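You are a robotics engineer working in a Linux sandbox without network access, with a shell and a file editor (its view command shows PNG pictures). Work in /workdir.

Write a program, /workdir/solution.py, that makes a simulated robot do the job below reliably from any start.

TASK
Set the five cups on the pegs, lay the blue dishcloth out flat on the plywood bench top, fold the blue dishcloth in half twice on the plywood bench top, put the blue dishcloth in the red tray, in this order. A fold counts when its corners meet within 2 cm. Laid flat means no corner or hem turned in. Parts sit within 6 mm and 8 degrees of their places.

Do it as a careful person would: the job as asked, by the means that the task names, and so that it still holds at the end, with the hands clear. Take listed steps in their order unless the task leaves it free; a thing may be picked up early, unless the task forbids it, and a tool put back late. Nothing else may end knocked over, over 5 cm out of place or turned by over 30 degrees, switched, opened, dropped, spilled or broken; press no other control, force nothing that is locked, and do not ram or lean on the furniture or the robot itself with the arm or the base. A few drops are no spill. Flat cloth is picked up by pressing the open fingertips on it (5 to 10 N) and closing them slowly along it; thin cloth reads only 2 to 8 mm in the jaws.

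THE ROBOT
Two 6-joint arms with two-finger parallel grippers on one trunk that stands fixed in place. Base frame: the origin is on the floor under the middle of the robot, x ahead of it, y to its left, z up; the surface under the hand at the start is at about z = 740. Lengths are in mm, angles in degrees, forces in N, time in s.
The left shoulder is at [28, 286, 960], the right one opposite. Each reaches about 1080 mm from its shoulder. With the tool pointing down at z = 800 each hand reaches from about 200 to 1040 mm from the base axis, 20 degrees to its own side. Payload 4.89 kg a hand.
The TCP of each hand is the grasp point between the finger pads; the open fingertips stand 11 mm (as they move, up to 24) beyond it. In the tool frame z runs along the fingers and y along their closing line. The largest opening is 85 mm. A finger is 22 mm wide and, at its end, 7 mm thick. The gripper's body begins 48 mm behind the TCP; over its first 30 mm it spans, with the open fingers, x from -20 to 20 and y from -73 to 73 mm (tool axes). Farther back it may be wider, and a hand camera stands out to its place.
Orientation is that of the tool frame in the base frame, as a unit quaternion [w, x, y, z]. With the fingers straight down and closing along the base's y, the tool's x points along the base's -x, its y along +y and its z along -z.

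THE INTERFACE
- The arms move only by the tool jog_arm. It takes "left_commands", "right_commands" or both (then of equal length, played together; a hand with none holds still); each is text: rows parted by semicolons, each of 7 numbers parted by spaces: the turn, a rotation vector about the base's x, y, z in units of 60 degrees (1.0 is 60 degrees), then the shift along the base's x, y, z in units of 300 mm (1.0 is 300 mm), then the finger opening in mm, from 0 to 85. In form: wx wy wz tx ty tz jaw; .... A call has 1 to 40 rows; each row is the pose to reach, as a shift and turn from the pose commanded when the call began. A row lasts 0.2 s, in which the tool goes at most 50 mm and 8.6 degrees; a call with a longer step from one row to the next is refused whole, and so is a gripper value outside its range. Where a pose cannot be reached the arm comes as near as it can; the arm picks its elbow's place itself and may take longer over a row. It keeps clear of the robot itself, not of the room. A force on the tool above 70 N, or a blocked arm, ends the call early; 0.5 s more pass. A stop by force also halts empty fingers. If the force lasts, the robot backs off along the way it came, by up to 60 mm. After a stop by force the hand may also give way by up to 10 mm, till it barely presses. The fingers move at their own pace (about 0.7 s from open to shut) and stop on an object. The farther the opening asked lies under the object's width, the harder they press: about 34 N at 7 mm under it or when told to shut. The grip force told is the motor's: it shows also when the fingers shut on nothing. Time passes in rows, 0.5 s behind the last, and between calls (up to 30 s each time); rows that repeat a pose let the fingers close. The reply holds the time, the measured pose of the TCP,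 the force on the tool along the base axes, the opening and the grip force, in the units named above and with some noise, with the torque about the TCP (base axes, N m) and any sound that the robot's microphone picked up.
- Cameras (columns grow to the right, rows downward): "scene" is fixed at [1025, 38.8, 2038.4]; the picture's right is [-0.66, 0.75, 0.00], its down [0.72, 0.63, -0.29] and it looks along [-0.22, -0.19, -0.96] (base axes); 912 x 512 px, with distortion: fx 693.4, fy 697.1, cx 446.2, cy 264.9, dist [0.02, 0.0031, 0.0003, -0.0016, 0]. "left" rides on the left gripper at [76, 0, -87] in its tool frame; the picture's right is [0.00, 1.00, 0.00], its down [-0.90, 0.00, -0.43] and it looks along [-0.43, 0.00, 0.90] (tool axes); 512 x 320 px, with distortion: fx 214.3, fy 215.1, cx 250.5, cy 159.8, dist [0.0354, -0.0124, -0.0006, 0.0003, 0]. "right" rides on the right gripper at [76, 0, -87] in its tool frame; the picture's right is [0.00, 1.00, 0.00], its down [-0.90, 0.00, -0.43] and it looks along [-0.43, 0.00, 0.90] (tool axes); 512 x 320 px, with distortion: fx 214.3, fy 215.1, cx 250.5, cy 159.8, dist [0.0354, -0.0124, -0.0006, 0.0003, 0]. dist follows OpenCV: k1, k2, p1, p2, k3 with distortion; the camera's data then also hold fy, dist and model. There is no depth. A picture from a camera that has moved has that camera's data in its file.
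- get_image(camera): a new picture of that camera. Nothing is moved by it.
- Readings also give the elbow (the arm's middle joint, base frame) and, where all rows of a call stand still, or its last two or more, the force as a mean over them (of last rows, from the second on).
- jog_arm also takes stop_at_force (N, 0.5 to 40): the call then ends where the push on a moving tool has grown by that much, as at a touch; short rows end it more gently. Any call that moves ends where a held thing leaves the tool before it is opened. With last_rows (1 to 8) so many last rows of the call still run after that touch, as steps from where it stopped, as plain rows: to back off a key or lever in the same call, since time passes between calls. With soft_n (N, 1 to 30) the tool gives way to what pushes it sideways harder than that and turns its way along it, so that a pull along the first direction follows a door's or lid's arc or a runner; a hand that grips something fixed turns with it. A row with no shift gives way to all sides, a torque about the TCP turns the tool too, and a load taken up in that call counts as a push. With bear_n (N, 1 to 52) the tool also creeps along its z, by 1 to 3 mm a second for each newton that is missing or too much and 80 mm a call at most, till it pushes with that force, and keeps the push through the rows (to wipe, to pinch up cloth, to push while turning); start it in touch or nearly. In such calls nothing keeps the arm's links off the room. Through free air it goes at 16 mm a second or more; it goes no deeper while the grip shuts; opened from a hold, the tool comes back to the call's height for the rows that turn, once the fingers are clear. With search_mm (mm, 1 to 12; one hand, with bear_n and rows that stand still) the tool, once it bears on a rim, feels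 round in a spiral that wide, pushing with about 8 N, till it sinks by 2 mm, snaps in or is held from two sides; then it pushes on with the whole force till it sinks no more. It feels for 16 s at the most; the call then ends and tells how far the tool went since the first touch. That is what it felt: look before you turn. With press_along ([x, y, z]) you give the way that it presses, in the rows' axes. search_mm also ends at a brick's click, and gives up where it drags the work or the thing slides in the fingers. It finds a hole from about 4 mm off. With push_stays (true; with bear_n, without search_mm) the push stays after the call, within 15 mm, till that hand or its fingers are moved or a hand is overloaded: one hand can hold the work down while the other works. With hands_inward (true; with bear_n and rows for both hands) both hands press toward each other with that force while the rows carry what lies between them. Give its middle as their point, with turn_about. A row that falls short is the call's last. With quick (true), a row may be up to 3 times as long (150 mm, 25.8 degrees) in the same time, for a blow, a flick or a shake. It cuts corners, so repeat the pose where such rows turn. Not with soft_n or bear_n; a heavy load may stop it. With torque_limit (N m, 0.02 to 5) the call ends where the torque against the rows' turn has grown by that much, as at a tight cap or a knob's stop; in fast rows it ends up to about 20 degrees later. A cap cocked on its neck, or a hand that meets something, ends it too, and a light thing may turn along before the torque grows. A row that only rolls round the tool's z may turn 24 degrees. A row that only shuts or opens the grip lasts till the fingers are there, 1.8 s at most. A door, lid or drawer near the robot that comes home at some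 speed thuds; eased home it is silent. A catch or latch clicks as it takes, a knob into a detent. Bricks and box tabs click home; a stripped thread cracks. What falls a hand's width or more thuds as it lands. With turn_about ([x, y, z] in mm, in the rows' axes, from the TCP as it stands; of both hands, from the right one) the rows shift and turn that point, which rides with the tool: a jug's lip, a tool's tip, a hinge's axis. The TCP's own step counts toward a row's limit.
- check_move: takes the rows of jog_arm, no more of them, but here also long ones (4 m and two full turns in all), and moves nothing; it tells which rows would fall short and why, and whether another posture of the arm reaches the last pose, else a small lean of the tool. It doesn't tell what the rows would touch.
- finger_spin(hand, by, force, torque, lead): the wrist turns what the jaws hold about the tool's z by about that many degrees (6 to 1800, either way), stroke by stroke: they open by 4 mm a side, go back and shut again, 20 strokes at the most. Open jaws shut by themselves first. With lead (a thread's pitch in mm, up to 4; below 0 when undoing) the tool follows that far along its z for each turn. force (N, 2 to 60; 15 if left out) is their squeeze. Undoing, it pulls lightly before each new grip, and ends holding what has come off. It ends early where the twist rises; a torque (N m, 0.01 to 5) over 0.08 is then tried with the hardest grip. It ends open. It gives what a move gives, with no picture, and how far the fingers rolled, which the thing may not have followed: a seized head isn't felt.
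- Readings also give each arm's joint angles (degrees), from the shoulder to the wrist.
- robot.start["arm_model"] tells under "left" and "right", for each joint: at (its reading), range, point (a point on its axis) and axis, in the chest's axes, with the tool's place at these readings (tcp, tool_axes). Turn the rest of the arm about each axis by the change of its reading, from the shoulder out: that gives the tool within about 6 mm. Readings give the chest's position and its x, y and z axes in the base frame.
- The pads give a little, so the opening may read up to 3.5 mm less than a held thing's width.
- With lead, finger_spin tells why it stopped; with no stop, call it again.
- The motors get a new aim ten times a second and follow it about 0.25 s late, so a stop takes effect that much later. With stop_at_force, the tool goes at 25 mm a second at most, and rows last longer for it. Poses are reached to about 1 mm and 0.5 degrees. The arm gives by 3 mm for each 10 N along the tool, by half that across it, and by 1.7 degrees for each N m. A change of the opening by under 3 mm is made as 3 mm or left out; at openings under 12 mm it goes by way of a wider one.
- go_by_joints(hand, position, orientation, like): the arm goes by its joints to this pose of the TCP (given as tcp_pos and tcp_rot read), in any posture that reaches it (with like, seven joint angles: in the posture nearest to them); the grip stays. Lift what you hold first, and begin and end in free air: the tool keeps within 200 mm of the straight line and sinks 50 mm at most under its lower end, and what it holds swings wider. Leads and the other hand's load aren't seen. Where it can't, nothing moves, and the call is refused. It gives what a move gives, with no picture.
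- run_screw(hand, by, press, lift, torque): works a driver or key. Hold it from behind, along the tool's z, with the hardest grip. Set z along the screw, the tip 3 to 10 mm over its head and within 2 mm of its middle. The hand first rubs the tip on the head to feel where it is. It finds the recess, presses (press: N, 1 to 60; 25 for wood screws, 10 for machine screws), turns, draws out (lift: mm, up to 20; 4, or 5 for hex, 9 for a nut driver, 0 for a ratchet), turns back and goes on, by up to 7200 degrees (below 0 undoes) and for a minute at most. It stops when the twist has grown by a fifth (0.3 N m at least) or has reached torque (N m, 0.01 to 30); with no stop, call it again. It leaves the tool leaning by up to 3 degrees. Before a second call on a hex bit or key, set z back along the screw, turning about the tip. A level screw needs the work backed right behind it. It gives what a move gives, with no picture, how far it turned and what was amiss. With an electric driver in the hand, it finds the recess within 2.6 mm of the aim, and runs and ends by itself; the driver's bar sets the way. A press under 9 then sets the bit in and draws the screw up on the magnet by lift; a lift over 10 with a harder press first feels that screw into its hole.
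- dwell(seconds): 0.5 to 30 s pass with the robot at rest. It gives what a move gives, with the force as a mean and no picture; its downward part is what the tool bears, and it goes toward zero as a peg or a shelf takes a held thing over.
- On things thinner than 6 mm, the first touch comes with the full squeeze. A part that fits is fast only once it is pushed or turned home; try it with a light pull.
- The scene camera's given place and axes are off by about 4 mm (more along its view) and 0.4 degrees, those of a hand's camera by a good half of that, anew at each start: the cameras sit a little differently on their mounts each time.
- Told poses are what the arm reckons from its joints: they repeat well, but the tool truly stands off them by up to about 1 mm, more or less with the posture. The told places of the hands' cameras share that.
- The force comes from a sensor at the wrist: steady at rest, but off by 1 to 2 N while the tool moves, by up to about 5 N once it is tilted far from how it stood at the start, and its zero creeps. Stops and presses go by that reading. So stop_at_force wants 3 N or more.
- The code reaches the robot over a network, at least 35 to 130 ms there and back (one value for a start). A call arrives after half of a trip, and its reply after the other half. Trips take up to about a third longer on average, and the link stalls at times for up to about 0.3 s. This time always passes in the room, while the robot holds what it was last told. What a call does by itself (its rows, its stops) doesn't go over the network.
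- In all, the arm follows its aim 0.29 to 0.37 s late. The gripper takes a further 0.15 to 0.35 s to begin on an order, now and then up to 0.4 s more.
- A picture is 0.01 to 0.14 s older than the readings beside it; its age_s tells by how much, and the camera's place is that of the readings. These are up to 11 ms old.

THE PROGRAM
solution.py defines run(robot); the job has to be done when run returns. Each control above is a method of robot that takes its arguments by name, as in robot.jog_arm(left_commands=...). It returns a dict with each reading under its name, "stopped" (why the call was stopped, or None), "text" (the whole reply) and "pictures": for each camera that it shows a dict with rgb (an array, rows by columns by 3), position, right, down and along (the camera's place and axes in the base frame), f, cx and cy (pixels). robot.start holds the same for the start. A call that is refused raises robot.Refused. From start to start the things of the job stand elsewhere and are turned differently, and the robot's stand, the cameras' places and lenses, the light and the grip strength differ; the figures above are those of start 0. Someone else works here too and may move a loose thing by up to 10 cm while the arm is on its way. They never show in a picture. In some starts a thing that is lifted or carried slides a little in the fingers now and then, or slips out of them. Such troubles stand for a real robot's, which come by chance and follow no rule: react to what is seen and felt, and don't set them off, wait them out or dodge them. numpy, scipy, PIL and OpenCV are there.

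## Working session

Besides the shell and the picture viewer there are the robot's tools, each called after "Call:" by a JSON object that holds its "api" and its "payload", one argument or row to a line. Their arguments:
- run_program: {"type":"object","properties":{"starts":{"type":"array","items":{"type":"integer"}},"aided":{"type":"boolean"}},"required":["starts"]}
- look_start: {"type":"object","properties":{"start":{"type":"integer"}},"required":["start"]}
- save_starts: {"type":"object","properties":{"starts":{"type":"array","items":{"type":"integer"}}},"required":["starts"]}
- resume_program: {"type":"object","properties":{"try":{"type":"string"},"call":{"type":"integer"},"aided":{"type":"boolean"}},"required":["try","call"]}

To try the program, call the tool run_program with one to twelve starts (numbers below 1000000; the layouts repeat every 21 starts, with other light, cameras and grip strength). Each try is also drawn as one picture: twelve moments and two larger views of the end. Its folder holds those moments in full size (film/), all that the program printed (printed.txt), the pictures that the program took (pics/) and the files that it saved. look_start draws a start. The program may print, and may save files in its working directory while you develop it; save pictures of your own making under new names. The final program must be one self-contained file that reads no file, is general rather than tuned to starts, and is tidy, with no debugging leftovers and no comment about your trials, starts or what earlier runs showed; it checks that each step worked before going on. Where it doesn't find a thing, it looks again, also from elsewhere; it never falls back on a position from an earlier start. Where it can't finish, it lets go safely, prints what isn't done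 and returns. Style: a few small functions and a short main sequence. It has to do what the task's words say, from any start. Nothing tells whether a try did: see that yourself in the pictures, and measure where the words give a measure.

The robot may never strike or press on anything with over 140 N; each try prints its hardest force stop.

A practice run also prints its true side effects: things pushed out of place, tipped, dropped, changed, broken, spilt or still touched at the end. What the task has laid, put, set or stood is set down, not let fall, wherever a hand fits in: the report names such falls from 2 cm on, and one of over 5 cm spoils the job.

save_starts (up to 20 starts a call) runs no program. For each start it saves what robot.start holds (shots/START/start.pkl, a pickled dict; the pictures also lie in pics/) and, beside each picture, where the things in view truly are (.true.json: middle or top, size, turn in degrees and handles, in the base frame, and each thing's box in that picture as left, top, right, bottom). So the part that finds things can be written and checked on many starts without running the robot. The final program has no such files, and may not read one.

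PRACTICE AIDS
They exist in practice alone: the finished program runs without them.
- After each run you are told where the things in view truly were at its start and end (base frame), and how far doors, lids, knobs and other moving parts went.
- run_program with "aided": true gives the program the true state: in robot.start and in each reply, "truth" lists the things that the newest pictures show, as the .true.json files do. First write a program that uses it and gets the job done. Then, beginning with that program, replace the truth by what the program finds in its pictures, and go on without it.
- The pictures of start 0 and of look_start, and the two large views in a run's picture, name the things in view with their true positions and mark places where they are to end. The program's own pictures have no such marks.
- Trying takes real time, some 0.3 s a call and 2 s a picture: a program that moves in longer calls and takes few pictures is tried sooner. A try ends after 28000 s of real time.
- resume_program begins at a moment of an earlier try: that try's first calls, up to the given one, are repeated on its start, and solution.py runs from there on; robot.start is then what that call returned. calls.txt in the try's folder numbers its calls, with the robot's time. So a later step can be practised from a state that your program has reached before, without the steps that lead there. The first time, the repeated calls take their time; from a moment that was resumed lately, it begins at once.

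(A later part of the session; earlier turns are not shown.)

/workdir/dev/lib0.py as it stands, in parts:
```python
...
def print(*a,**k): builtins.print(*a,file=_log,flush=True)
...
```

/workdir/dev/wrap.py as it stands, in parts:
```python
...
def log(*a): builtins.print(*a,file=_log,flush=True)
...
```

```bash
cd /workdir; cat src/g_spread.py src/j_lane.py; cat dev/common.py dev/wrap.py; cat dev/sh.py dev/fs.py dev/sum.sh
```

```text
# ---------------------------------------------------------------- spreading the cloth

def is_heap(cloth):
    return cloth.area < 0.45 * SIDE ** 2


def is_open(cloth, short=21):
    return sides_of(cloth.corners()).min() > SIDE - short and cloth.area > 0.92 * SIDE ** 2


def is_flat(cloth):
    return is_open(cloth, 13) and cloth.shortfalls().max() < 7


def has_straight_hem(cloth):
    return sides_of(cloth.corners())[0] > SIDE - 13 and cloth.shortfalls()[:2].max() < 8 and cloth.area > 0.6 * SIDE ** 2


def pinch_spot(cloth, tip, inward, deeper):
    """The place nearest to this tip at which both fingers stand on the cloth."""
    way, fingers = unit(heading(inward) + unit(cloth.middle - tip)), 23 * heading(inward + 90)
    spots = [tip + depth * way for depth in range(16, 60, 2)]
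    return next((xy for xy in spots if cloth.plan.at(cloth.mask, [xy + fingers, xy - fingers]).min() > 0.5), spots[-1]) + deeper * way


def corner_grips(cloth, side, deeper=0):
    """Where the left and the right hand pinch the two corners of this side, and the way inward from each."""
    tips = sorted(cloth.ends(side), key=lambda tip: tip[0] - tip[1])
    inward = bearing(tips[0] - ARM_AXIS["left"]), bearing(tips[1] - tips[0]) + (135 if side is TO_ROBOT else -135)
    return [pinch_spot(cloth, tip, way, deeper) for tip, way in zip(tips, inward)], inward


def has_room(left, right):
    """Whether the hands get to these two places without meeting each other."""
    farther, leftward = right - left
    return left[0] < left_reach(left[1], 0) - 25 and (leftward < -88 or farther > 160 and leftward < 50)


def side_to_draw(cloth):
    """The side to hang the cloth by; None if neither has room for both hands."""
    long_left = not is_heap(cloth) and np.subtract(*cloth.ends(TO_LEFT))[0] > 190
    sides = (TO_LEFT, TO_ROBOT) if long_left else (TO_ROBOT, TO_LEFT)
    return next((side for side in sides if has_room(*corner_grips(cloth, side, 3)[0])), None)


def pinch(rig, **poses):
    """Pinches up the cloth with the hands named, all at once; tells whether each holds some."""
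    rig.rest("right")
    for hand, p in poses.items():
        p = reaching(hand, changed(p, jaw=40))
        rig.travel(hand, changed(p, rise=80), changed(p, rise=20))
        rig.touch(hand, 34)
    down = {hand: rig.pose(hand) for hand in poses}
    middle = np.mean([p[:2] for p in down.values()], axis=0)
    rig.play({hand: [changed(p, slack * unit(middle - p[:2]), jaw=jaw)
                     for slack, jaw in ((0, 40), (3, 40), (6, 40), (6, 20), (6, 0), (6, 0))] for hand, p in down.items()},
             bear_n=7, press_along=DOWN.tolist())
    rig.move({hand: [changed(rig.pose(hand), rise=12)] for hand in poses}, step=6)
    return all(map(rig.holds, poses))


def fetch(rig, lane, cloth):
    """Lifts the cloth from where it has got to and draws it out along the lane."""
    S(rig, cloth, 'fetch')  # dev
    depth = ndimage.distance_transform_edt(cloth.mask)[cloth.mask] * cloth.plan.cell
    spots = cloth.points[depth > min(28, 0.8 * depth.max())]
    clear = spots[abs(spots[:, 0] - lane.rack[0]) > 55]
    spot = min(clear if len(clear) else spots, key=lambda xy: xy[0] + xy[1])
    rig.rest("left")
    if pinch(rig, right=pose(spot, 15, 45)):
        near, far = lane.middle + (-70, 0), lane.middle + (170, 0)
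        rig.go("right", pose(spot, 400, 45), pose(near, 400, 45), pose(near, 270, 45), pose(far, 30, 45), step=25)
    rig.grip(40, "right")
    rig.go("right", changed(rig.pose("right"), rise=70))


def draw_over_edge(rig, lane, cloth, side, deeper):
    """Pinches the two corners of one side, hangs the cloth before the bench and draws it over the edge onto the top."""
    grips, inward = corner_grips(cloth, side, deeper)
    yaws = inward[0] + (0 if side is TO_ROBOT else 180), wrap(inward[1], 180, 45)
    span, angle = norm(grips[1] - grips[0]) - 20, bearing(grips[1] - grips[0])
    S(rig, cloth, 'near' if side is TO_ROBOT else 'left', grips)  # dev

    def at(out, height, share=1):
        left, turn = np.array([lane.edge + out, lane.left - 25]), share * (-90 - angle)
        return (pose(left, height, yaws[0] + turn, (15, -20)),
                pose(left + span * heading(angle + turn), height, yaws[1] + turn))

    if not pinch(rig, left=pose(grips[0], 0, yaws[0], 22 * heading(inward[0])), right=pose(grips[1], 0, yaws[1])):
        return let_go(rig)
    carry(rig, at(grips[0][0] - lane.edge, 110, 0), at(45, 290, 0.5), at(45, 300))
    rig.go("right", changed(rig.pose("right"), (0, span - 300)), step=2.5, stop_at_force=3)
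    span = rig.pose("left")[1] - rig.pose("right")[1] - 8
    carry(rig, at(45, 300))
    carry(rig, at(-60, 290), at(-60, 60), *[at(-60, 56)] * 4)
    carry(rig, at(60, 56), step=15)
    lay_down(rig, lane)


def smooth(rig, lane, cloth):
    """Hangs the cloth by its near hem and lays it down toward the robot, which leaves no pleats as a pinch does."""
    S(rig, cloth, 'face')  # dev
    hem = Hem(rig, lane, cloth, 19)
    hem.carry((-10, 40, 55), (60, 110, 40), (130, 230, 35), *[(205, 305, 40)] * 7)
    hem.carry((205, 284, 40), (150, 258, 40), (40, 150, 40), (-50, 50, 50), (-85, 5, 55), step=15)
    let_go(rig, 30)


def brush_corners(rig, lane, cloth):
    """Strokes outward over each corner with the shut fingers, which turns out what is turned in."""
    S(rig, cloth, 'brush')  # dev
    for corner in cloth.corners():
        out = unit(corner - cloth.middle)
        start, yaw = corner - 80 * out, yaw_closing(out)
        rig.travel("right", pose(start, 14, yaw), over=65)
        rig.touch("right", 18)
        height = min(rig.pose("right")[2] - BENCH, 2) + 2.5
        rig.go("right", pose(start, height, yaw), pose(corner + 8 * out, height, yaw), step=10)


def spread(rig, lane, cloth):
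    """Hangs the cloth up and draws it out, by one side after another, till it lies flat."""
    smoothed = 0
    for count in range(40):
        if (cloth.points[:, 1] > lane.left + 40).mean() > 0.25 or count % 7 == 6 and cloth.area < 0.6 * SIDE ** 2:
            cloth = attempt(fetch, rig, lane, cloth)
            continue
        cloth = pull_ashore(rig, lane, cloth)
        if is_heap(cloth):
            cloth = stage(rig, lane, cloth, Cloth.striped_side, 30)
        else:
            cloth = stage(rig, lane, cloth, slack=4 if has_straight_hem(cloth) else 12)
        if is_open(cloth):
            cloth = attempt(brush_corners, rig, lane, cloth)
        if is_flat(cloth):
            return cloth
        smoothed = smoothed + 1 if has_straight_hem(cloth) and smoothed < 2 else 0
        if smoothed:
            cloth = attempt(smooth, rig, lane, cloth)
        elif (side := side_to_draw(cloth)) is not None:
            cloth = attempt(draw_over_edge, rig, lane, cloth, side, 3 * (count % 3 == 2))
        else:
            cloth = attempt(fetch, rig, lane, cloth)
    raise Stuck("the dishcloth would not lie flat")


# ---------------------------------------------------------------- room for the cloth

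def feel_edge(rig, x, y):
    """The x of the bench's near edge: seen from over this place, then felt with the fingers' side."""
    looks = (rig.look("right", np.array([x - back, y - aside]), 200) for back, aside in ((0, 0), (40, 90), (-50, -70)))
    seen = next((edge for edge in map(find_edge, looks) if edge is not None), None)
    if seen is None:
        raise Stuck("the bench's edge was not found")
    rig.travel("right", pose((seen - 45, y), 40), pose((seen - 45, y), -10), pose((seen - 24, y), -10))
    rig.go("right", pose((seen + 2, y), -10), step=1.5, stop_at_force=3)
    felt = rig.pose("right")[0] + 11
    rig.go("right", pose((seen - 30, y), -10), pose((seen - 30, y), 120))
    log('edge', round(seen, 1), round(felt, 1))  # dev
    if abs(felt - seen) < 9:
        rig.squint["right"] += felt - seen
        return felt
    return seen


def free_run(rig, rack, way):
    """How far the bench is clear beyond the drainer's end on this side."""
    end = max(placed([(-RACK[0] / 2, 0), (RACK[0] / 2, 0)], rack), key=lambda xy: xy @ way)
    plan = rig.look("right", end + 60 * way, 240).around(end, 260, 0)
    ahead, aside = np.moveaxis(turned(plan.xy - end, -bearing(way)), -1, 0)
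    things = plan.opened(plan.seen & ~plan.wood, 9) & (abs(aside) < RACK[1] / 2 + 8) & (ahead > 14)
    return ahead[things].min(initial=260) - 12


def slide_rack(rig, rack, goal):
    """Grips the drainer across its board and slides it toward the goal, as far as the bench is clear; gives its place."""
    for _ in range(3):
        way = unit(goal - rack[:2])
        run = norm(goal - rack[:2])
        if run < 10 or (run := min(run, free_run(rig, rack, way))) < 10:
            break
        log('rack', rack, way * run)  # dev
        yaw = seating_yaw("right", rack)
        rig.travel("right", pose(rack[:2], 60, yaw, jaw=78), pose(rack[:2], 12, yaw, jaw=78))
        if rig.touch("right", 32) and rig.pose("right")[2] < BENCH:
            rig.go("right", changed(rig.pose("right"), rise=7))
            rig.grip(RACK[1] - 9, "right")
            rig.go("right", changed(rig.pose("right"), run * way, 1), step=5, stop_at_force=15)
            rig.grip(78, "right")
        rig.go("right", changed(rig.pose("right"), rise=85))
        rack, _ = inspect_rack(rig, "right", np.r_[rig.pose("right")[:2], rack[2]])
    return rack


class Lane:
    """The free stretch of bench to the right of the drainer and the tray, where the cloth is worked on."""

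    LEFT_HAND_LIMIT = -320      # the left hand is too short for a lane that begins farther right

    def __init__(self, rig, rack):
        def right_end(place):
            return placed(box_outline(RACK), place)[:, 1].min()

        tray_end = search(rig, find_tray, "tray")[1] - TRAY / 2 - 5
        if right_end(rack) < self.LEFT_HAND_LIMIT:
            rack = slide_rack(rig, rack, rack[:2] + (0, self.LEFT_HAND_LIMIT + 40 - right_end(rack)))
        self.rack, self.left = rack, min(right_end(rack), tray_end) - 24
        self.edge = feel_edge(rig, rack[0] - 80, self.left - 110)
        self.middle = np.array([self.edge + 130, self.left - SIDE / 2])
def show(c,name,pts=(),C=None):
    pl=c.plan; im=pl.rgb.copy()
    im[c.mask&~(cv2.erode(c.mask.astype(np.uint8),np.ones((3,3)))>0)]=(255,255,0)
    def ix(q): i=(np.array(q[:2])-pl.low)/pl.cell; return int(i[1]),int(i[0])
    for q in pts: cv2.circle(im,ix(q),4,(0,255,0),1)
    for k,q in enumerate(C if C is not None else []): cv2.circle(im,ix(q),2,(255,0,0),-1)
    j,i=ix(c.middle); r=int(210/pl.cell); im=cv2.copyMakeBorder(im,r,r,r,r,0)[i:i+2*r,j:j+2*r]
    show.n=getattr(show,'n',0)+1; im=cv2.resize(np.ascontiguousarray(im[::-1,::-1,::-1]),(280,280),interpolation=cv2.INTER_AREA); cv2.putText(im,name,(3,14),0,0.45,(255,255,255),1)
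    cv2.imwrite(f'v{show.n:02d}.png',im)

def MID(rig): rig.picture('scene')
def S(rig,c,name,pts=()):
    if not rig.robot.cloth: show(c,name,pts); log('##',name,rig.robot.n,'sides',sides_of(c.corners()).astype(int)); return
    t=rig.robot.cloth; show(c,name+' %.2f'%t['lies_open'],pts,t['own_corners'])
    log('##',name,rig.robot.n,'open',t['lies_open'],'top',int(t['top_z']-740),'sides',sides_of(c.corners()).astype(int),'short',c.shortfalls().round().astype(int),'area %.2f'%(c.area/SIDE**2),'span',int(max(norm(np.subtract(a,b)) for a in t['own_corners'] for b in t['own_corners'])),str([[int(v) for v in (q[0],q[1],q[2]-740)] for q in t['own_corners']]).replace(', ',','))
def PICS(rig): rig.picture('left'); rig.picture('right')
def CORN(rig): return str([[int(v) for v in (q[0],q[1],q[2]-740)] for q in rig.robot.cloth['own_corners']]).replace(', ',',') if rig.robot.cloth else ''
VARIANT=[0]


# ---- dev wrapper
import builtins, json, time, traceback
np.set_printoptions(precision=1,suppress=True,linewidth=200)
_log=open('log.txt','w'); _truths={}
def log(*a): builtins.print(*a,file=_log,flush=True)
class Spy:
    def __init__(s,r): s.r=r; s.start=r.start; s.Refused=r.Refused; s.n=0; s.t=r.start.get('time',0); s.cloth=None; s.was={}
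    def jog_arm(s,**k):
        s.n+=1; r=s.r.jog_arm(**k); s.t=r['time']
        for h in ('left','right'):
            if h+'_commands' in k:
                log(f"  j{s.n} t={r['time']:.0f} {h[0]} {r[h+'_tcp_pos']} gap={r[h+'_finger_gap']} g={r[h+'_gripper_force']} F={r[h+'_wrist_force']}",str(r['stopped'] or '')[:70],*['!!'+t[-110:] for t in r['text'].split('\n') if 'out of reach' in t and h in t[:6]])
        return r
    def get_image(s,**k):
        s.n+=1; r=s.r.get_image(**k); _truths[s.n]=[t for t in r.get('truth',[]) if 'dish' in t['name'] or 'dosing' in t['name'] or 'drainer' in t['name']]
        c=[t for t in r.get('truth',[]) if 'dish' in t['name']]
        if c: s.cloth=c[0]
        for t in r.get('truth',[]):
            if 'centre' in t and not any(w in t['name'] for w in('dish','dosing')):
                o=s.was.setdefault(t['name'],t['centre'])
                if 3<np.linalg.norm(np.subtract(o,t['centre']))<120: log('!! moved',t['name'],o,t['centre'],'seen at',s.n); s.was[t['name']]=t['centre']
        log(f"  p{s.n} {k['camera']}",*([[[int(v) for v in q] for q in c[0]['own_corners']],c[0]['lies_open'],int(c[0]['top_z'])] if c and s.verbose else []))
        return r
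    verbose=False
    def __getattr__(s,n): return getattr(s.r,n)
def dev(f):
    def run(robot):
        spy=Spy(robot); t0=time.time()
        try: f(spy)
        except Exception: log(traceback.format_exc()); builtins.print(traceback.format_exc()[-400:])
        json.dump(_truths,open('truths.json','w')); log('real',round(time.time()-t0),'robot',spy.t)
    return run
# shear of the free end in the second fold
import sys,glob,re,json,numpy as np
def C(l): return np.array(json.loads(l[l.index('[['):].strip()),float)
f=lambda v:'('+','.join(f'{x:.0f}' for x in v)+')'
rows=[]
for run in sys.argv[1:]:
  for d in sorted(glob.glob(f'/workdir/runs/{run}_*')):
    A=open(d+'/log.txt').read().split('\n'); L=[l for l in A if re.match('bottom|held|nipped|corners|## (fold|tray|swung)',l) and '[[' in l]
    for i,l in enumerate(L):
        if not l.startswith('## swung'): continue
        try:
            b=next(k for k in range(i,len(L)) if L[k].startswith('bottom')); f1=max(k for k in range(i) if L[k].startswith('bottom'))
        except (StopIteration,ValueError): continue
        sw,n,B,b1=C(l),C(L[b-1]),C(L[b]),C(L[f1])
        top=sorted(np.argsort(-b1[:,2])[:2],key=lambda k:-b1[k,1]); bot=sorted(np.argsort(b1[:,2])[:2],key=lambda k:-b1[k,1])
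        co=[float(x) for x in re.findall(r'-?\d+\.?\d*',L[b-2][:L[b-2].index('[[')])]
        sh=B[bot[1]]-B[top[1]]
        rows.append((sh[1],d.split('/')[-1].replace('_start','_'),'ids',f'{top[0]}{top[1]}{bot[1]}{bot[0]}','far before',f(sw[bot[1]]-sw[top[1]]),'held',f(n[bot[0]]-n[top[0]]),'shear',f(sh),'bite',f(co[4:6]),'w %.0f'%(co[1]-co[3]),L[b-1].split()[1:3]))
for r in sorted(rows): print(*r[1:])
import sys,glob,re,json,numpy as np,itertools
for run in sys.argv[1:]:
  for d in sorted(glob.glob(f'/workdir/runs/{run}_*')):
    out=[]
    for l in open(d+'/log.txt'):
        m=re.match(r'## (fold1|fold2|tray) .*sides \[(.*?)\] short \[(.*?)\] area (\S+) span (\d+) (.*)',l)
        if m:
            C=np.array(json.loads(m[6]),float)
            if m[1]=='fold1': e=min(max(np.linalg.norm(C[a]-C[b]),np.linalg.norm(C[c]-C[e])) for a,b,c,e in((0,1,2,3),(0,3,1,2)))
            else: e=int(m[5])
            out.append(f"{m[1][-1]}:{','.join(m[2].split())} s{max(map(int,m[3].split()))} a{m[4][1:]} E{e:.0f}")
    if out: print(d.split('/')[-1].replace('_start','_'),' | '.join(out))
#!/bin/bash
# sum.sh RUN : one line a start
cd /workdir; for d in $(ls -d runs/$1_* | sort -t t -k3 -n); do echo -n "${d##*start}: "; awk '/^##/{printf "%s(%s,%s) ", $2,$5,($2~/fold2|tray/? "s" $(NF-1):"#" $3)} /Stuck:|Error|^SLIPPED|^rack/{printf "%s ", $0} /^!!/ && !/folded yellow|drainer/{printf "[%s] ", substr($0,4,70)} /^real/{printf "t=%d", $4}' $d/log.txt; echo; done
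```

```bash
cd /workdir; for d in runs/051_*; do echo ${d##*/}; grep -E '^## (pre|fold|tray)' $d/log.txt | cut -c1-200; done
```

```text
051_start63
## pre1 255 open 0.52 top 14 sides [290 143 297 143] short [1 3 1 2] area 0.51 span 296 [[608,-586,6],[602,-586,1],[605,-290,4],[606,-294,6]]
## fold1 265 open 0.52 top 14 sides [291 143 295 142] short [0 4 1 0] area 0.51 span 296 [[608,-586,5],[602,-586,1],[605,-290,4],[607,-294,5]]
## pre2 302 open 0.27 top 25 sides [152 153 142 149] short [3 5 2 2] area 0.27 span 15 [[620,-460,1],[611,-450,2],[607,-453,7],[610,-450,8]]
## fold2 307 open 0.27 top 25 sides [150 154 145 147] short [1 3 3 1] area 0.27 span 15 [[620,-460,1],[611,-450,2],[607,-453,7],[610,-450,8]]
## pre3 335 open 0.27 top 25 sides [148 150 148 148] short [2 3 1 3] area 0.27 span 12 [[830,-180,7],[823,-170,6],[822,-172,12],[825,-170,13]]
## tray 340 open 0.27 top 25 sides [151 147 145 151] short [3 3 1 4] area 0.27 span 12 [[830,-180,7],[823,-170,6],[822,-172,12],[825,-170,13]]
051_start64
## pre1 243 open 0.51 top 14 sides [298 144 300 144] short [2 4 1 1] area 0.52 span 293 [[598,-309,7],[597,-311,6],[598,-602,1],[605,-602,8]]
## fold1 253 open 0.51 top 14 sides [298 145 298 146] short [1 4 0 0] area 0.52 span 294 [[598,-309,5],[597,-311,4],[598,-603,1],[605,-602,8]]
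## pre2 290 open 0.26 top 17 sides [151 151 150 150] short [1 0 3 2] area 0.27 span 11 [[621,-476,11],[620,-476,10],[619,-475,4],[622,-471,1]]
## fold2 295 open 0.27 top 17 sides [151 153 150 148] short [1 2 3 1] area 0.27 span 10 [[621,-476,10],[620,-477,8],[619,-475,4],[622,-471,1]]
## pre3 329 open 0.26 top 21 sides [153 151 153 151] short [0 2 3 3] area 0.28 span 13 [[825,-168,17],[821,-167,15],[819,-166,10],[821,-164,5]]
## tray 334 open 0.26 top 21 sides [153 151 153 151] short [1 1 3 3] area 0.28 span 12 [[825,-168,16],[821,-167,14],[819,-166,10],[821,-164,5]]
051_start65
## fold1 771 open 0.98 top 9 sides [290 291 285 291] short [5 2 2 0] area 1.00 span 414 [[889,-320,3],[891,-611,3],[596,-613,3],[602,-322,1]]
## pre1 858 open 0.49 top 20 sides [290 139 298 147] short [5 1 0 2] area 0.50 span 291 [[593,-337,4],[599,-624,6],[620,-627,6],[597,-337,5]]
## fold1 868 open 0.5 top 20 sides [292 139 296 149] short [5 2 0 2] area 0.49 span 291 [[593,-337,3],[599,-625,5],[626,-627,3],[597,-337,4]]
## pre2 907 open 0.26 top 20 sides [146 148 148 147] short [2 1 3 1] area 0.26 span 12 [[601,-455,9],[605,-452,5],[608,-457,1],[604,-450,10]]
## fold2 912 open 0.26 top 20 sides [147 153 148 149] short [2 0 3 1] area 0.27 span 11 [[601,-455,7],[605,-452,4],[608,-457,1],[604,-450,9]]
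## pre3 940 open 0.27 top 22 sides [145 154 153 148] short [2 0 2 1] area 0.27 span 9 [[822,-166,13],[823,-163,9],[826,-166,6],[826,-161,14]]
## tray 945 open 0.27 top 22 sides [147 154 151 150] short [0 1 3 1] area 0.27 span 8 [[822,-165,11],[823,-162,8],[826,-166,6],[826,-161,13]]
051_start66
## pre1 299 open 0.51 top 14 sides [296 148 294 148] short [2 4 4 4] area 0.52 span 294 [[587,-351,5],[605,-645,5],[598,-645,4],[584,-353,5]]
## fold1 309 open 0.51 top 14 sides [295 146 295 143] short [2 3 3 2] area 0.52 span 294 [[587,-351,5],[605,-645,4],[598,-645,4],[584,-353,4]]
## pre2 346 open 0.27 top 18 sides [150 147 150 145] short [2 2 2 1] area 0.27 span 9 [[622,-492,10],[622,-492,1],[623,-495,2],[621,-492,8]]
## fold2 351 open 0.27 top 18 sides [150 149 150 146] short [1 2 4 2] area 0.27 span 8 [[622,-492,9],[622,-492,1],[623,-495,2],[621,-492,8]]
## pre3 379 open 0.26 top 19 sides [152 149 151 150] short [2 2 2 2] area 0.27 span 8 [[825,-224,13],[822,-224,5],[822,-225,7],[821,-223,12]]
## tray 384 open 0.26 top 19 sides [149 148 152 152] short [2 0 3 4] area 0.27 span 8 [[825,-224,13],[822,-223,5],[822,-225,7],[821,-222,12]]
051_start68
## pre1 307 open 0.51 top 13 sides [295 145 293 149] short [1 5 2 3] area 0.51 span 294 [[585,-302,6],[609,-595,11],[604,-592,3],[585,-302,3]]
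## fold1 317 open 0.51 top 13 sides [295 147 293 146] short [1 4 3 1] area 0.51 span 294 [[585,-302,4],[609,-595,10],[603,-592,2],[585,-302,2]]
## pre2 354 open 0.26 top 18 sides [150 143 147 153] short [2 2 1 5] area 0.27 span 12 [[623,-459,10],[619,-451,1],[624,-456,1],[620,-459,4]]
## fold2 359 open 0.26 top 18 sides [151 144 147 154] short [2 2 1 5] area 0.27 span 12 [[623,-459,9],[619,-451,1],[624,-456,1],[621,-459,4]]
## pre3 393 open 0.25 top 21 sides [151 150 151 150] short [2 3 2 2] area 0.27 span 12 [[824,-178,14],[818,-171,5],[821,-174,6],[820,-177,9]]
## tray 398 open 0.25 top 21 sides [151 150 151 150] short [1 2 1 2] area 0.27 span 12 [[824,-178,14],[818,-171,5],[821,-174,6],[820,-177,9]]
051_start70
## pre1 294 open 0.52 top 16 sides [291 140 302 149] short [5 8 1 1] area 0.50 span 300 [[565,-395,-38],[616,-396,2],[598,-685,10],[563,-689,-39]]
## fold1 304 open 0.51 top 16 sides [289 142 303 149] short [8 9 2 2] area 0.50 span 300 [[571,-396,-39],[615,-396,2],[598,-685,10],[562,-689,-40]]
## pre1 434 open 0.51 top 17 sides [291 147 299 145] short [1 1 0 3] area 0.52 span 295 [[592,-329,2],[586,-333,1],[607,-624,7],[609,-623,11]]
## fold1 444 open 0.51 top 18 sides [292 147 300 145] short [3 1 2 4] area 0.52 span 295 [[592,-329,2],[586,-333,1],[607,-624,6],[609,-623,10]]
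## pre2 481 open 0.27 top 15 sides [154 156 145 145] short [1 7 3 0] area 0.27 span 12 [[614,-499,7],[615,-501,5],[621,-506,2],[622,-506,1]]
## fold2 486 open 0.27 top 15 sides [152 156 147 146] short [1 5 4 0] area 0.27 span 12 [[614,-499,7],[615,-501,5],[621,-505,2],[622,-506,1]]
## pre3 514 open 0.26 top 21 sides [154 153 149 149] short [2 1 3 2] area 0.28 span 8 [[830,-273,13],[827,-272,10],[830,-277,7],[831,-276,5]]
## tray 519 open 0.26 top 21 sides [155 152 148 149] short [3 1 3 1] area 0.28 span 7 [[830,-273,12],[827,-272,10],[830,-277,7],[831,-276,5]]
051_start72
## pre1 558 open 0.51 top 13 sides [293 144 298 143] short [2 3 1 0] area 0.52 span 296 [[589,-281,8],[587,-283,6],[588,-573,1],[594,-577,5]]
## fold1 568 open 0.51 top 13 sides [294 144 297 142] short [0 4 1 0] area 0.52 span 296 [[588,-281,7],[587,-283,5],[588,-573,1],[594,-577,5]]
## pre2 605 open 0.26 top 24 sides [150 148 148 154] short [1 0 3 4] area 0.27 span 13 [[623,-437,10],[624,-439,9],[626,-435,2],[623,-428,1]]
## fold2 610 open 0.26 top 24 sides [148 149 150 154] short [3 1 3 5] area 0.27 span 13 [[623,-437,10],[623,-439,8],[626,-435,2],[623,-428,1]]
## pre3 638 open 0.26 top 27 sides [156 150 148 155] short [3 0 2 2] area 0.28 span 14 [[821,-157,16],[820,-157,15],[820,-154,7],[820,-147,5]]
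## tray 643 open 0.26 top 27 sides [156 149 148 156] short [4 1 1 3] area 0.28 span 14 [[821,-157,15],[820,-157,14],[820,-154,7],[820,-147,5]]
051_start74
## pre1 206 open 0.51 top 22 sides [293 139 295 144] short [3 4 1 3] area 0.51 span 294 [[613,-605,1],[616,-604,3],[591,-311,3],[588,-315,1]]
## fold1 216 open 0.51 top 22 sides [293 140 293 144] short [4 5 2 1] area 0.51 span 294 [[613,-605,1],[616,-604,3],[591,-311,3],[588,-315,1]]
## pre2 253 open 0.26 top 25 sides [149 150 146 142] short [2 3 6 1] area 0.26 span 7 [[628,-453,3],[629,-453,1],[626,-452,8],[626,-454,5]]
## fold2 258 open 0.26 top 25 sides [149 149 148 142] short [2 3 6 1] area 0.26 span 7 [[628,-454,3],[629,-453,1],[626,-452,8],[626,-454,5]]
## pre3 286 open 0.26 top 25 sides [151 143 147 148] short [5 1 1 3] area 0.26 span 9 [[816,-159,6],[815,-158,5],[819,-159,13],[815,-158,11]]
## tray 291 open 0.26 top 25 sides [152 145 147 147] short [5 1 2 2] area 0.26 span 8 [[816,-159,6],[816,-158,5],[819,-159,13],[816,-158,11]]
051_start77
## pre1 215 open 0.51 top 14 sides [294 145 296 145] short [1 2 0 1] area 0.52 span 294 [[598,-282,9],[592,-283,10],[600,-576,3],[608,-573,8]]
## fold1 225 open 0.51 top 14 sides [293 145 296 146] short [2 3 1 1] area 0.52 span 295 [[598,-281,7],[591,-283,7],[600,-576,3],[608,-573,7]]
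## pre2 262 open 0.26 top 19 sides [151 146 147 149] short [3 0 3 2] area 0.26 span 11 [[628,-421,12],[627,-425,11],[624,-427,3],[625,-421,2]]
## fold2 267 open 0.26 top 19 sides [150 146 147 149] short [3 0 3 2] area 0.26 span 10 [[628,-422,11],[627,-426,10],[624,-427,3],[625,-421,2]]
## pre3 301 open 0.27 top 23 sides [154 151 149 148] short [2 2 2 2] area 0.27 span 10 [[823,-111,16],[820,-111,14],[817,-113,11],[818,-107,8]]
## tray 306 open 0.27 top 23 sides [153 150 149 149] short [2 1 1 2] area 0.27 span 10 [[823,-111,15],[820,-111,13],[817,-113,10],[818,-107,7]]
051_start80
## pre1 379 open 0.52 top 19 sides [295 147 297 143] short [0 2 1 2] area 0.52 span 292 [[596,-404,8],[583,-403,6],[606,-695,6],[624,-693,11]]
## fold1 389 open 0.52 top 18 sides [295 146 296 143] short [1 2 1 0] area 0.52 span 292 [[596,-404,7],[583,-403,4],[606,-695,4],[624,-693,7]]
## pre2 426 open 0.26 top 23 sides [151 151 146 143] short [1 5 4 0] area 0.26 span 17 [[628,-482,8],[620,-486,6],[622,-490,1],[622,-473,2]]
## fold2 431 open 0.26 top 23 sides [152 149 145 145] short [3 4 4 0] area 0.26 span 17 [[628,-482,8],[620,-486,5],[622,-490,1],[622,-473,2]]
## pre3 465 open 0.25 top 25 sides [152 150 148 150] short [2 1 3 2] area 0.27 span 17 [[828,-272,14],[819,-276,13],[819,-279,8],[818,-262,6]]
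## tray 470 open 0.25 top 26 sides [150 151 149 147] short [0 2 5 2] area 0.27 span 17 [[828,-272,13],[819,-276,11],[820,-279,6],[818,-262,6]]
051_start81
## pre1 286 open 0.51 top 21 sides [291 145 300 145] short [1 0 0 1] area 0.52 span 296 [[603,-669,7],[596,-671,1],[588,-375,6],[601,-377,15]]
## fold1 296 open 0.52 top 21 sides [291 145 299 146] short [2 1 2 0] area 0.53 span 296 [[603,-669,7],[596,-671,1],[587,-375,4],[601,-376,11]]
## pre2 337 open 0.26 top 34 sides [150 150 150 138] short [1 1 7 2] area 0.26 span 23 [[606,-457,1],[599,-455,7],[595,-454,14],[599,-440,16]]
## fold2 342 open 0.26 top 34 sides [149 157 152 141] short [1 1 8 6] area 0.27 span 22 [[606,-457,1],[599,-456,5],[594,-454,9],[599,-440,14]]
## pre3 376 open 0.26 top 35 sides [154 156 150 150] short [3 2 5 2] area 0.28 span 24 [[829,-172,5],[824,-171,11],[820,-166,15],[823,-152,17]]
## tray 381 open 0.26 top 35 sides [153 156 150 149] short [2 3 5 3] area 0.28 span 24 [[830,-172,5],[824,-171,10],[820,-167,13],[823,-152,17]]
051_start83
## pre1 205 open 0.51 top 15 sides [291 149 294 143] short [1 7 0 2] area 0.51 span 296 [[593,-274,7],[614,-570,5],[599,-567,2],[583,-275,6]]
## fold1 215 open 0.51 top 15 sides [291 151 293 144] short [1 7 1 1] area 0.51 span 296 [[593,-274,6],[614,-570,5],[599,-567,2],[583,-275,4]]
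## pre2 252 open 0.27 top 24 sides [154 148 142 144] short [3 7 3 2] area 0.26 span 22 [[632,-446,9],[617,-434,1],[623,-452,1],[627,-453,9]]
## fold2 257 open 0.27 top 24 sides [154 148 141 144] short [2 8 2 1] area 0.26 span 22 [[632,-447,9],[617,-434,1],[623,-452,1],[627,-453,8]]
## pre3 291 open 0.26 top 26 sides [146 156 151 146] short [0 4 7 4] area 0.27 span 27 [[833,-176,12],[813,-159,5],[818,-179,5],[826,-181,12]]
## tray 296 open 0.27 top 26 sides [145 155 152 146] short [1 4 7 4] area 0.27 span 27 [[834,-176,12],[813,-159,5],[818,-179,5],[827,-181,12]]
```

```bash
cd /workdir; ls runs | cut -d_ -f1 | sort | uniq -c | tail -14 | tr '\n' ' '; echo; python3 dev/fs.py 047 048 049 050 051 | cut -c1-230; cat dev/t6.py
```

```text
      1 038       1 039       1 040       1 041       1 042       1 043       8 044       8 045       2 046       6 047      12 048      12 049       1 050      12 051 
047_11 1:290,142,293,144 s4 a.50 E12 | 2:149,147,141,147 s4 a.26 E10 | y:148,149,148,147 s2 a.27 E12
047_14 1:294,146,291,147 s4 a.51 E13 | 2:150,147,146,147 s7 a.26 E18 | y:150,150,150,150 s7 a.27 E16
047_15 1:291,142,293,143 s6 a.50 E10 | 2:151,146,148,145 s6 a.26 E12 | y:151,147,149,151 s5 a.27 E12
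047_4 1:294,146,296,145 s5 a.52 E13 | 2:158,146,143,149 s3 a.27 E19 | y:158,149,151,152 s5 a.28 E16
047_8 1:290,144,297,145 s3 a.52 E12 | 2:150,147,145,147 s2 a.26 E12 | y:149,148,155,149 s3 a.28 E15
047_9 1:291,145,296,143 s2 a.51 E10 | 2:152,146,143,147 s6 a.26 E15 | y:153,150,148,148 s4 a.27 E14
048_0 1:296,138,302,144 s3 a.52 E9 | 2:153,158,150,153 s2 a.29 E15 | y:154,157,154,154 s2 a.29 E11
048_1 1:292,141,296,145 s4 a.50 E22 | 2:150,147,147,150 s3 a.27 E11 | y:148,150,150,150 s2 a.27 E12
048_16 1:295,144,295,145 s2 a.51 E9 | 2:146,148,149,146 s3 a.26 E19 | y:146,152,151,148 s3 a.27 E12
048_17 1:290,233,290,235 s4 a.82 E211 | 1:291,209,296,196 s10 a.70 E145
048_18 1:294,142,305,147 s3 a.53 E9 | 2:155,160,148,150 s11 a.28 E27 | y:159,169,158,147 s16 a.29 E28 | 1:297,147,300,147 s5 a.53 E11 | 2:155,147,149,153 s4 a.28 E15 | y:157,148,152,156 s3 a.28 E14
048_19 1:292,140,297,145 s2 a.51 E6 | 2:148,151,146,149 s2 a.27 E12 | y:154,154,148,148 s4 a.28 E11
048_2 1:294,146,297,149 s3 a.51 E4 | 2:145,148,149,148 s1 a.26 E6 | y:146,150,152,151 s2 a.27 E5
048_3 1:292,145,296,143 s3 a.51 E6 | 2:151,145,148,149 s2 a.27 E10 | y:152,146,148,149 s3 a.27 E11
048_5 1:299,143,297,141 s4 a.51 E5 | 2:153,153,147,143 s4 a.27 E15 | y:153,150,150,150 s4 a.27 E13
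048_7 1:293,145,296,144 s3 a.51 E10 | 2:150,148,146,148 s2 a.27 E9 | y:151,150,149,150 s3 a.27 E8
049_46 1:292,143,288,145 s3 a.50 E14 | 2:145,146,145,143 s3 a.25 E10 | y:145,147,149,147 s3 a.26 E10
049_48 1:290,142,294,147 s5 a.50 E4 | 2:148,149,149,146 s8 a.27 E20 | y:154,157,148,146 s12 a.27 E23 | 1:295,145,294,144 s4 a.51 E9 | 2:147,153,147,145 s9 a.26 E19 | y:147,152,150,147 s7 a.27 E18
049_49 1:294,148,302,144 s4 a.52 E14 | 2:159,154,150,150 s10 a.28 E23 | 1:294,145,301,144 s3 a.52 E9 | 2:149,153,150,153 s2 a.28 E16 | y:151,156,151,155 s2 a.28 E12
049_50 1:288,143,298,141 s2 a.51 E11 | 2:157,149,144,147 s5 a.27 E18 | y:153,148,144,148 s7 a.27 E14
049_51 1:293,143,300,146 s4 a.51 E21 | 2:150,149,150,149 s5 a.27 E19 | y:148,155,155,152 s3 a.28 E25
049_52 1:297,144,297,148 s3 a.52 E6 | 2:149,153,152,150 s4 a.28 E14 | y:150,153,153,151 s5 a.28 E15
049_53 1:293,145,297,144 s2 a.52 E10 | 2:159,155,144,147 s8 a.27 E22
049_54 1:296,146,299,144 s3 a.52 E13 | 2:157,157,147,148 s8 a.28 E21 | y:154,155,152,151 s4 a.28 E17
049_55 1:296,144,303,145 s2 a.53 E9 | 2:153,156,149,149 s4 a.28 E10 | y:155,153,153,152 s2 a.28 E9
049_56 1:295,146,295,143 s5 a.51 E17 | 2:149,147,148,151 s3 a.27 E12 | y:154,149,147,149 s5 a.27 E16
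049_59 1:296,145,302,146 s3 a.53 E5 | 2:153,153,155,152 s5 a.28 E18 | y:152,163,157,147 s9 a.29 E18
050_49 1:228,153,82,215 s88 a.25 E67 | 1:214,157,83,196 s67 a.25 E65 | 2:88,205,81,148 s4 a.28 E97 | 2:82,210,89,147 s10 a.28 E94 | y:123,213,112,195 s24 a.26 E99 | y:132,208,128,202 s25 a.26 E99
051_63 1:291,143,295,142 s4 a.51 E7 | 2:150,154,145,147 s3 a.27 E15 | y:151,147,145,151 s4 a.27 E12
051_64 1:298,145,298,146 s4 a.52 E10 | 2:151,153,150,148 s3 a.27 E10 | y:153,151,153,151 s3 a.28 E12
051_65 1:290,291,285,291 s5 a.00 E291 | 1:292,139,296,149 s5 a.49 E27 | 2:147,153,148,149 s3 a.27 E11 | y:147,154,151,150 s3 a.27 E8
051_66 1:295,146,295,143 s3 a.52 E7 | 2:150,149,150,146 s4 a.27 E8 | y:149,148,152,152 s4 a.27 E8
051_68 1:295,147,293,146 s4 a.51 E10 | 2:151,144,147,154 s5 a.27 E12 | y:151,150,151,150 s2 a.27 E12
051_70 1:289,142,303,149 s9 a.50 E62 | 1:292,147,300,145 s4 a.52 E7 | 2:152,156,147,146 s5 a.27 E12 | y:155,152,148,149 s3 a.28 E7
051_72 1:294,144,297,142 s4 a.52 E8 | 2:148,149,150,154 s5 a.27 E13 | y:156,149,148,156 s4 a.28 E14
051_74 1:293,140,293,144 s5 a.51 E5 | 2:149,149,148,142 s6 a.26 E7 | y:152,145,147,147 s5 a.26 E8
051_77 1:293,145,296,146 s3 a.52 E9 | 2:150,146,147,149 s3 a.26 E10 | y:153,150,149,149 s2 a.27 E10
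051_80 1:295,146,296,143 s2 a.52 E18 | 2:152,149,145,145 s4 a.26 E17 | y:150,151,149,147 s5 a.27 E17
051_81 1:291,145,299,146 s2 a.53 E16 | 2:149,157,152,141 s8 a.27 E22 | y:153,156,150,149 s5 a.28 E24
051_83 1:291,151,293,144 s7 a.51 E16 | 2:154,148,141,144 s8 a.26 E22 | y:145,155,152,146 s7 a.27 E27
# close views of the near right corner in the surveys after the folds
import sys; sys.path.insert(0,'/workdir/dev'); from off import *
import re
ims=[]
for run,name in [a.split(':') for a in sys.argv[1:]]:
    d=f'/workdir/runs/{run}'; L=open(d+'/log.txt').read().split('\n')
    l=next(l for l in L if l.startswith('## '+name)); n=int(l.split()[2]); C=np.array(json.loads(l[l.index('[['):]),float)
    keys=sorted(map(int,json.load(open(d+'/truths.json')))); pics=sorted(glob.glob(d+'/pics/*.png'),key=lambda f:int(f.split('/')[-1].split('_')[0]))[3:]
    k=max(i for i,q in enumerate(keys) if q<=n); g=white_balance(load(d+'/pics/000_right.png').shot)
    P=[Picture(load(f).shot,85,g) for f in pics[k-2:k+1] if 'right' in f]
    c=C[np.argsort(C[:,1])[:2]].mean(0)[:2]
    P=[p for p in P if abs(p.eye[2]-1040)<8][-2:]
    pl=Plan(P,c-40,c+40,6,0.33); im=pl.rgb.copy()
    for q in C: i=(q[:2]-pl.low)/pl.cell; cv2.circle(im,(int(i[1]),int(i[0])),2,(255,0,0),-1)
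    im=up(im); cv2.putText(im,run[-2:]+name,(3,14),0,0.5,(255,255,255),1); ims.append(im)
grid(ims,6)
```

```bash
cd /workdir; cat dev/off.py; python3 dev/t6.py 051_start81:fold2 051_start83:fold2 051_start80:fold2 049_start51:fold2 051_start63:fold2 051_start66:fold2 051_start81:tray 051_start83:tray 051_start80:tray 049_start51:tray 051_start63:tray 051_start66:tray; ls runs/051_start81 runs/051_start81/film | head -60
```

```text
# offline helpers
import glob,json,pickle,os,sys
_src=''.join(open(f).read() for f in sorted(glob.glob('/workdir/src/[a-y]_*.py')))
exec(compile(_src,'src','exec'),globals())
np.set_printoptions(precision=1,suppress=True,linewidth=200)
def load(path,gap=85):
    j=json.load(open(path[:-4]+'.json')); j['rgb']=cv2.imread(path)[:,:,::-1].copy()
    j.setdefault('f',j.get('fx'))
    return Picture(j,None if 'scene' in os.path.basename(path) else gap)
def grid(ims,cols,name='/workdir/dev/z.png'):
    H=max(i.shape[0] for i in ims); W=max(i.shape[1] for i in ims)
    ims=[np.dstack([i]*3) if i.ndim==2 else i for i in ims]
    ims=[cv2.copyMakeBorder(np.ascontiguousarray(i).astype(np.uint8),0,H-i.shape[0]+2,0,W-i.shape[1]+2,0) for i in ims]
    while len(ims)%cols: ims.append(np.zeros_like(ims[0]))
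    cv2.imwrite(name,np.vstack([np.hstack(ims[k:k+cols]) for k in range(0,len(ims),cols)])[:,:,::-1])
def up(a): return np.ascontiguousarray(a[::-1,::-1])   # plan -> x up, y left
def drawn(c,pts=(),C=None,scale=1):
    pl=c.plan; im=pl.rgb.copy()
    if c.found:
        im[c.mask&~(cv2.erode(c.mask.astype(np.uint8),np.ones((3,3)))>0)]=(255,255,0)
    im=up(im); im=cv2.resize(im,None,fx=scale,fy=scale,interpolation=cv2.INTER_AREA)
    def ix(q): i=((np.array(pl.xy.shape[:2])-1)-(np.array(q[:2])-pl.low)/pl.cell)*scale; return int(i[1]),int(i[0])
    for q in pts: cv2.circle(im,ix(q),4,(0,255,0),1)
    for k,q in enumerate(C if C is not None else []): cv2.circle(im,ix(q),2,(255,0,0),-1); cv2.putText(im,str(k),ix(q),0,0.5,(255,0,0),1)
    return im
runs/051_start81:
calls.txt
film
film.png
log.txt
pics
printed.txt
solution.py
truths.json
v01.png
v02.png
v03.png
v04.png
v05.png
v06.png
v07.png
v08.png
v09.png
v10.png
v11.png
v12.png
v13.png
v14.png

runs/051_start81/film:
00_0s.png
01_30s.png
02_82s.png
03_122s.png
04_164s.png
05_236s.png
06_354s.png
07_495s.png
08_602s.png
09_690s.png
10_776s.png
11_830s.png
```

View /workdir/dev/z.png

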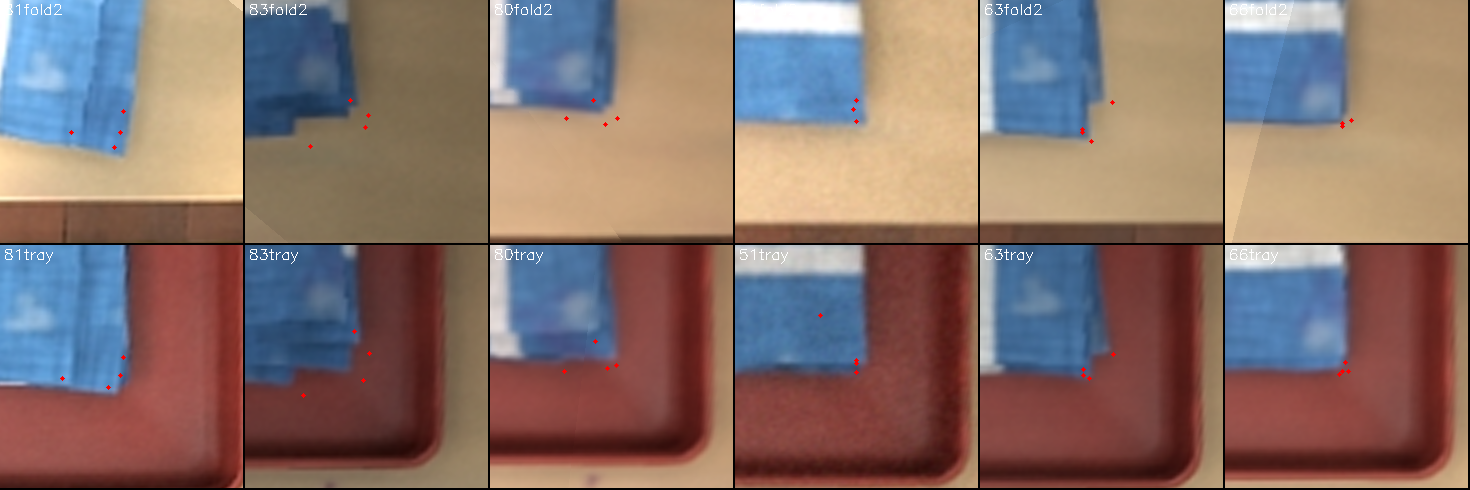

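```bash
cd /workdir; cat > dev/f3.py <<'E'
# first fold: where does the error come from
import sys,glob,re,json,numpy as np
def C(l): return np.array(json.loads(l[l.index('[['):].strip()),float)
f=lambda v:'('+','.join(f'{x:3.0f}' for x in v)+')'
for run in sys.argv[1:]:
  for d in sorted(glob.glob(f'/workdir/runs/{run}_*')):
    A=open(d+'/log.txt').read().split('\n'); L=[l for l in A if re.match('bottom|held|nipped|corners|## (flat|pre1|fold|tray|swung)',l) and '[[' in l]
    for i,l in enumerate(L):
        if not (l.startswith('## flat') and len(L)>i+5 and L[i+3].startswith('bottom') and L[i+4].startswith('held')): continue
        co=[float(x) for x in re.findall(r'-?\d+\.?\d*',L[i+1][:L[i+1].index('[[')])]
        o,n,b,h,e=[C(L[i+k]) for k in (1,2,3,4,5)]
        seen=np.array([float(x) for x in re.findall(r'-?\d+\.?\d*',L[i+3][:L[i+3].index('[[')])]).reshape(2,2)
        top=sorted(np.argsort(-b[:,2])[:2],key=lambda k:-b[k,1]); bot=sorted(np.argsort(b[:,2])[:2],key=lambda k:-b[k,1])
        print(d.split('/')[-1].replace('_start','_').ljust(7),'bite',f(co[4:6]),'oz',f(o[top,2]),'nip',f(n[top[0]]-o[top[0]]),f(n[top[1]]-o[top[1]]),'| seen',f(b[bot,0]-seen[:,0]),'held',*[f(h[top[k]]-h[bot[k]]) for k in (0,1)],'end',*[f(e[top[k]]-e[bot[k]]) for k in (0,1)])
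E
python3 dev/f3.py 048 049 051
```

```text
048_0   bite (  9,  8) oz ( -5, -6) nip ( -2, -3, 14) ( -1,  0, 16) | seen ( -1,  2) held ( -4, -6, 25) ( -5,  4, 26) end ( -5, -1,  7) ( -9,  2,  0)
048_16  bite (  7,  8) oz ( -6, -2) nip ( -3, -1, 13) (  1,  2,  8) | seen ( -3,  0) held (  5, -2, 24) (  4,  1, 21) end (  3,  1,  8) (  1, -3,  4)
048_17  bite (  8,  9) oz ( -6, 12) nip ( -2, -1, 14) (  2,  4, -6) | seen (-119,-78) held (185,  7,129) (195,  7,122) end (210, 14, 11) (173, 13, -1)
048_17  bite ( 10,  9) oz ( -3, -4) nip (  0,  0, 13) ( -1, -1, 13) | seen (-103,-16) held (143,  5,160) (141,  4,149) end (141, 22, 25) (128, 27, -3)
048_18  bite (  7,  9) oz ( -8,  1) nip ( -1, -2, 15) (  0,  1,  8) | seen ( -1, -2) held (  3, -2, 20) (  3,  0, 24) end ( -3, -1,  2) ( -3, -3,  8)
048_18  bite (  8,  6) oz (  0, 20) nip (  1, -2,  7) ( -3, -3,-11) | seen ( -1, -4) held (  4, -5, 19) (  8,  1, 23) end (  2,  0,  6) (  7,  0,  8)
048_19  bite (  6,  9) oz (-12, -2) nip ( -5,  0, 21) (  0,  1,  9) | seen ( -1,  0) held (  3, -1, 21) (  2,  5, 17) end ( -2,  2,  5) ( -1,  3,  1)
048_2   bite (  8,  8) oz ( -8, -6) nip ( -2,  0, 17) ( -2,  0, 13) | seen ( -2,  1) held (  6,  3, 25) (  0,  2, 24) end (  0,  4,  1) ( -4, -1,  1)
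048_3   bite (  8,  7) oz ( -4, -2) nip ( -1, -1, 11) (  0,  0,  9) | seen ( -0, -6) held (  4, -2, 17) ( 11, -1, 17) end (  0,  1,  2) (  5, -4,  0)
048_5   bite (  8,  8) oz ( -4, -4) nip ( -1,  0, 12) ( -2,  1, 12) | seen ( -2, -2) held (  3, -1, 18) (  6,  0, 25) end ( -1,  0,  5) (  3, -1,  2)
048_7   bite (  6, 10) oz ( -2, -2) nip ( -1, -2,  8) (  0,  1, 10) | seen ( -4, -2) held (  9, -3, 14) (  6,  5, 25) end (  4, -1,  2) (  4,  2,  9)
049_46  bite (  9,  7) oz ( -8,  7) nip ( -2,  0, 17) ( -2, -1,  0) | seen ( -1, -5) held (  5,  1, 20) ( 10, -3, 23) end (  1,  2,  2) (  6, -3, 12)
049_48  bite (  7,  9) oz (  0, -5) nip (  0, -1,  7) ( -2,  0, 13) | seen ( -1, -5) held (  6,  0, 15) (  8,  1, 25) end (  3,  2, -1) (  0, -2,  3)
049_48  bite (  9,  4) oz ( -9,-13) nip ( -3, -6, 17) (  2, -2, 19) | seen ( -1, -3) held (  2, -7, 23) ( 19, -3, 10) end (  1, -3,  2) (  7, -5, -2)
049_49  bite (  7,  7) oz (  9, -3) nip ( -2,  1, -3) ( -1,  1,  9) | seen ( -2, -0) held (  6, -1, 22) (  2,  6, 22) end (  7,  0, 12) ( -1,  2,  1)
049_49  bite (  7,  7) oz (  4,  6) nip ( -1, -1,  2) (  0, -1,  1) | seen ( -2, -6) held (  4, -2, 20) ( 10,  3, 16) end (  4,  0,  8) (  6,  1,  3)
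049_50  bite (  9, 10) oz ( -5,  0) nip ( -1, -3, 13) (  0,  0,  9) | seen (  2, -2) held (  4, -2, 17) (  5,  3, 24) end (  3,  1,  1) ( -1,  1, 11)
049_51  bite (  9, 10) oz (  4,  9) nip (  1,  0,  5) (  9,  5, -4) | seen (  1, -1) held (  2, -5, 25) ( 12, 10, 19) end (  0, -3, 12) ( 12, 10, 14)
049_52  bite (  8, 10) oz ( -4, -1) nip (  0, -2, 11) (  1,  0,  9) | seen ( -2, -0) held (  4, -4, 17) (  2, -1, 24) end (  2,  0,  2) (  0, -4,  5)
049_53  bite ( 10,  5) oz (  7, -1) nip (  0,  0,  2) (  0,  0,  8) | seen ( -4, -0) held (  7, -3, 26) (  5,  2, 19) end (  5,  0,  9) (  3,  0,  1)
049_54  bite (  6,  5) oz (  4,-11) nip (  1, -2,  2) ( -5,  0, 18) | seen ( -5, -5) held (  9, -4, 22) ( 11, -2, 18) end (  7, -1, 11) (  4, -5, -2)
049_55  bite (  9,  7) oz ( -3, -7) nip (  0, -1, 14) ( -1,  0, 15) | seen ( -0,  3) held (  1,  4, 21) ( -3, -3, 25) end ( -3,  6,  2) ( -7, -5,  1)
049_56  bite (  7,  8) oz ( -8, 16) nip ( -4, -3, 15) ( -2, -3, -7) | seen ( -0, -4) held (  1, -8, 17) (  9,  0, 25) end ( -2, -3,  1) (  8,  0, 15)
051_63  bite (  8,  9) oz ( -4, -1) nip ( -2, -1, 11) (  0,  1,  9) | seen (  1, -4) held (  3, -6, 21) ( 11,  2, 24) end (  1, -4,  2) (  6,  0,  5)
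051_64  bite (  9,  6) oz ( -4, 10) nip ( -2, -1, 13) (  2,  3, -4) | seen ( -3,  1) held (  6, -2, 17) (  9,  3, 21) end (  1,  2,  1) (  7,  0,  7)
051_66  bite (  6,  8) oz ( -3, -4) nip (  0, -1, 11) ( -1,  1, 11) | seen (  2, -4) held (  5,  0, 15) ( 11,  2, 17) end (  3,  2,  0) (  7,  0,  1)
051_68  bite (  8,  8) oz ( -7,  7) nip (  0, -1, 15) (  0,  0,  0) | seen (  2, -3) held (  2, -2, 19) (  8,  0, 21) end (  0,  0,  3) (  5, -3,  8)
051_70  bite (  8,  6) oz ( -2, -7) nip (  0, -2,  9) ( -2,  1, 13) | seen (-54,-30) held ( 55, -5, 63) ( 36,  5, 61) end ( 51, -1, 40) ( 35,  4, 49)
051_70  bite (  6, 10) oz (  1,  0) nip (  0,  1,  9) (  2,  3,  7) | seen ( -4,  2) held ( 10,  2, 24) (  5,  3, 15) end (  6,  4,  1) (  2,  1,  4)
051_72  bite (  7,  6) oz (  1, -6) nip ( -1, -1,  6) (  0,  0, 12) | seen ( -1, -5) held (  5, -1, 16) ( 12, -2, 22) end (  2,  2,  2) (  6, -4,  4)
051_74  bite (  8,  9) oz ( -1, -7) nip (  0, -1,  8) ( -2,  6, 14) | seen (  0, -4) held (  6,  2, 22) (  7,  5, 23) end (  3,  4,  2) (  3,  1,  2)
051_77  bite (  8,  7) oz ( -3, 16) nip (  0, -1, 10) ( -2, -2, -8) | seen ( -5, -2) held ( 10, -4, 16) ( 10,  6, 24) end (  6,  1, -1) (  8,  3,  5)
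051_80  bite (  7, 11) oz ( -5,  0) nip ( -2, -2, 11) (  0,  1,  9) | seen (-18, -3) held ( 17, -6, 16) ( 16,  3, 22) end ( 13, -1,  2) ( 18,  2,  5)
051_81  bite (  6, 11) oz ( -5, -5) nip (  5, -1, 11) (  1,  1, 16) | seen ( -5, -7) held ( 12, -3, 16) ( 10,  6, 24) end ( 13, -2,  9) (  7,  2,  6)
051_83  bite (  4,  8) oz (-12, -3) nip ( -2,  1, 17) (  0,  2, 10) | seen ( -6, -7) held ( 13,  0, 14) ( 19,  0, 22) end ( 10,  1,  1) ( 15, -3,  3)
```

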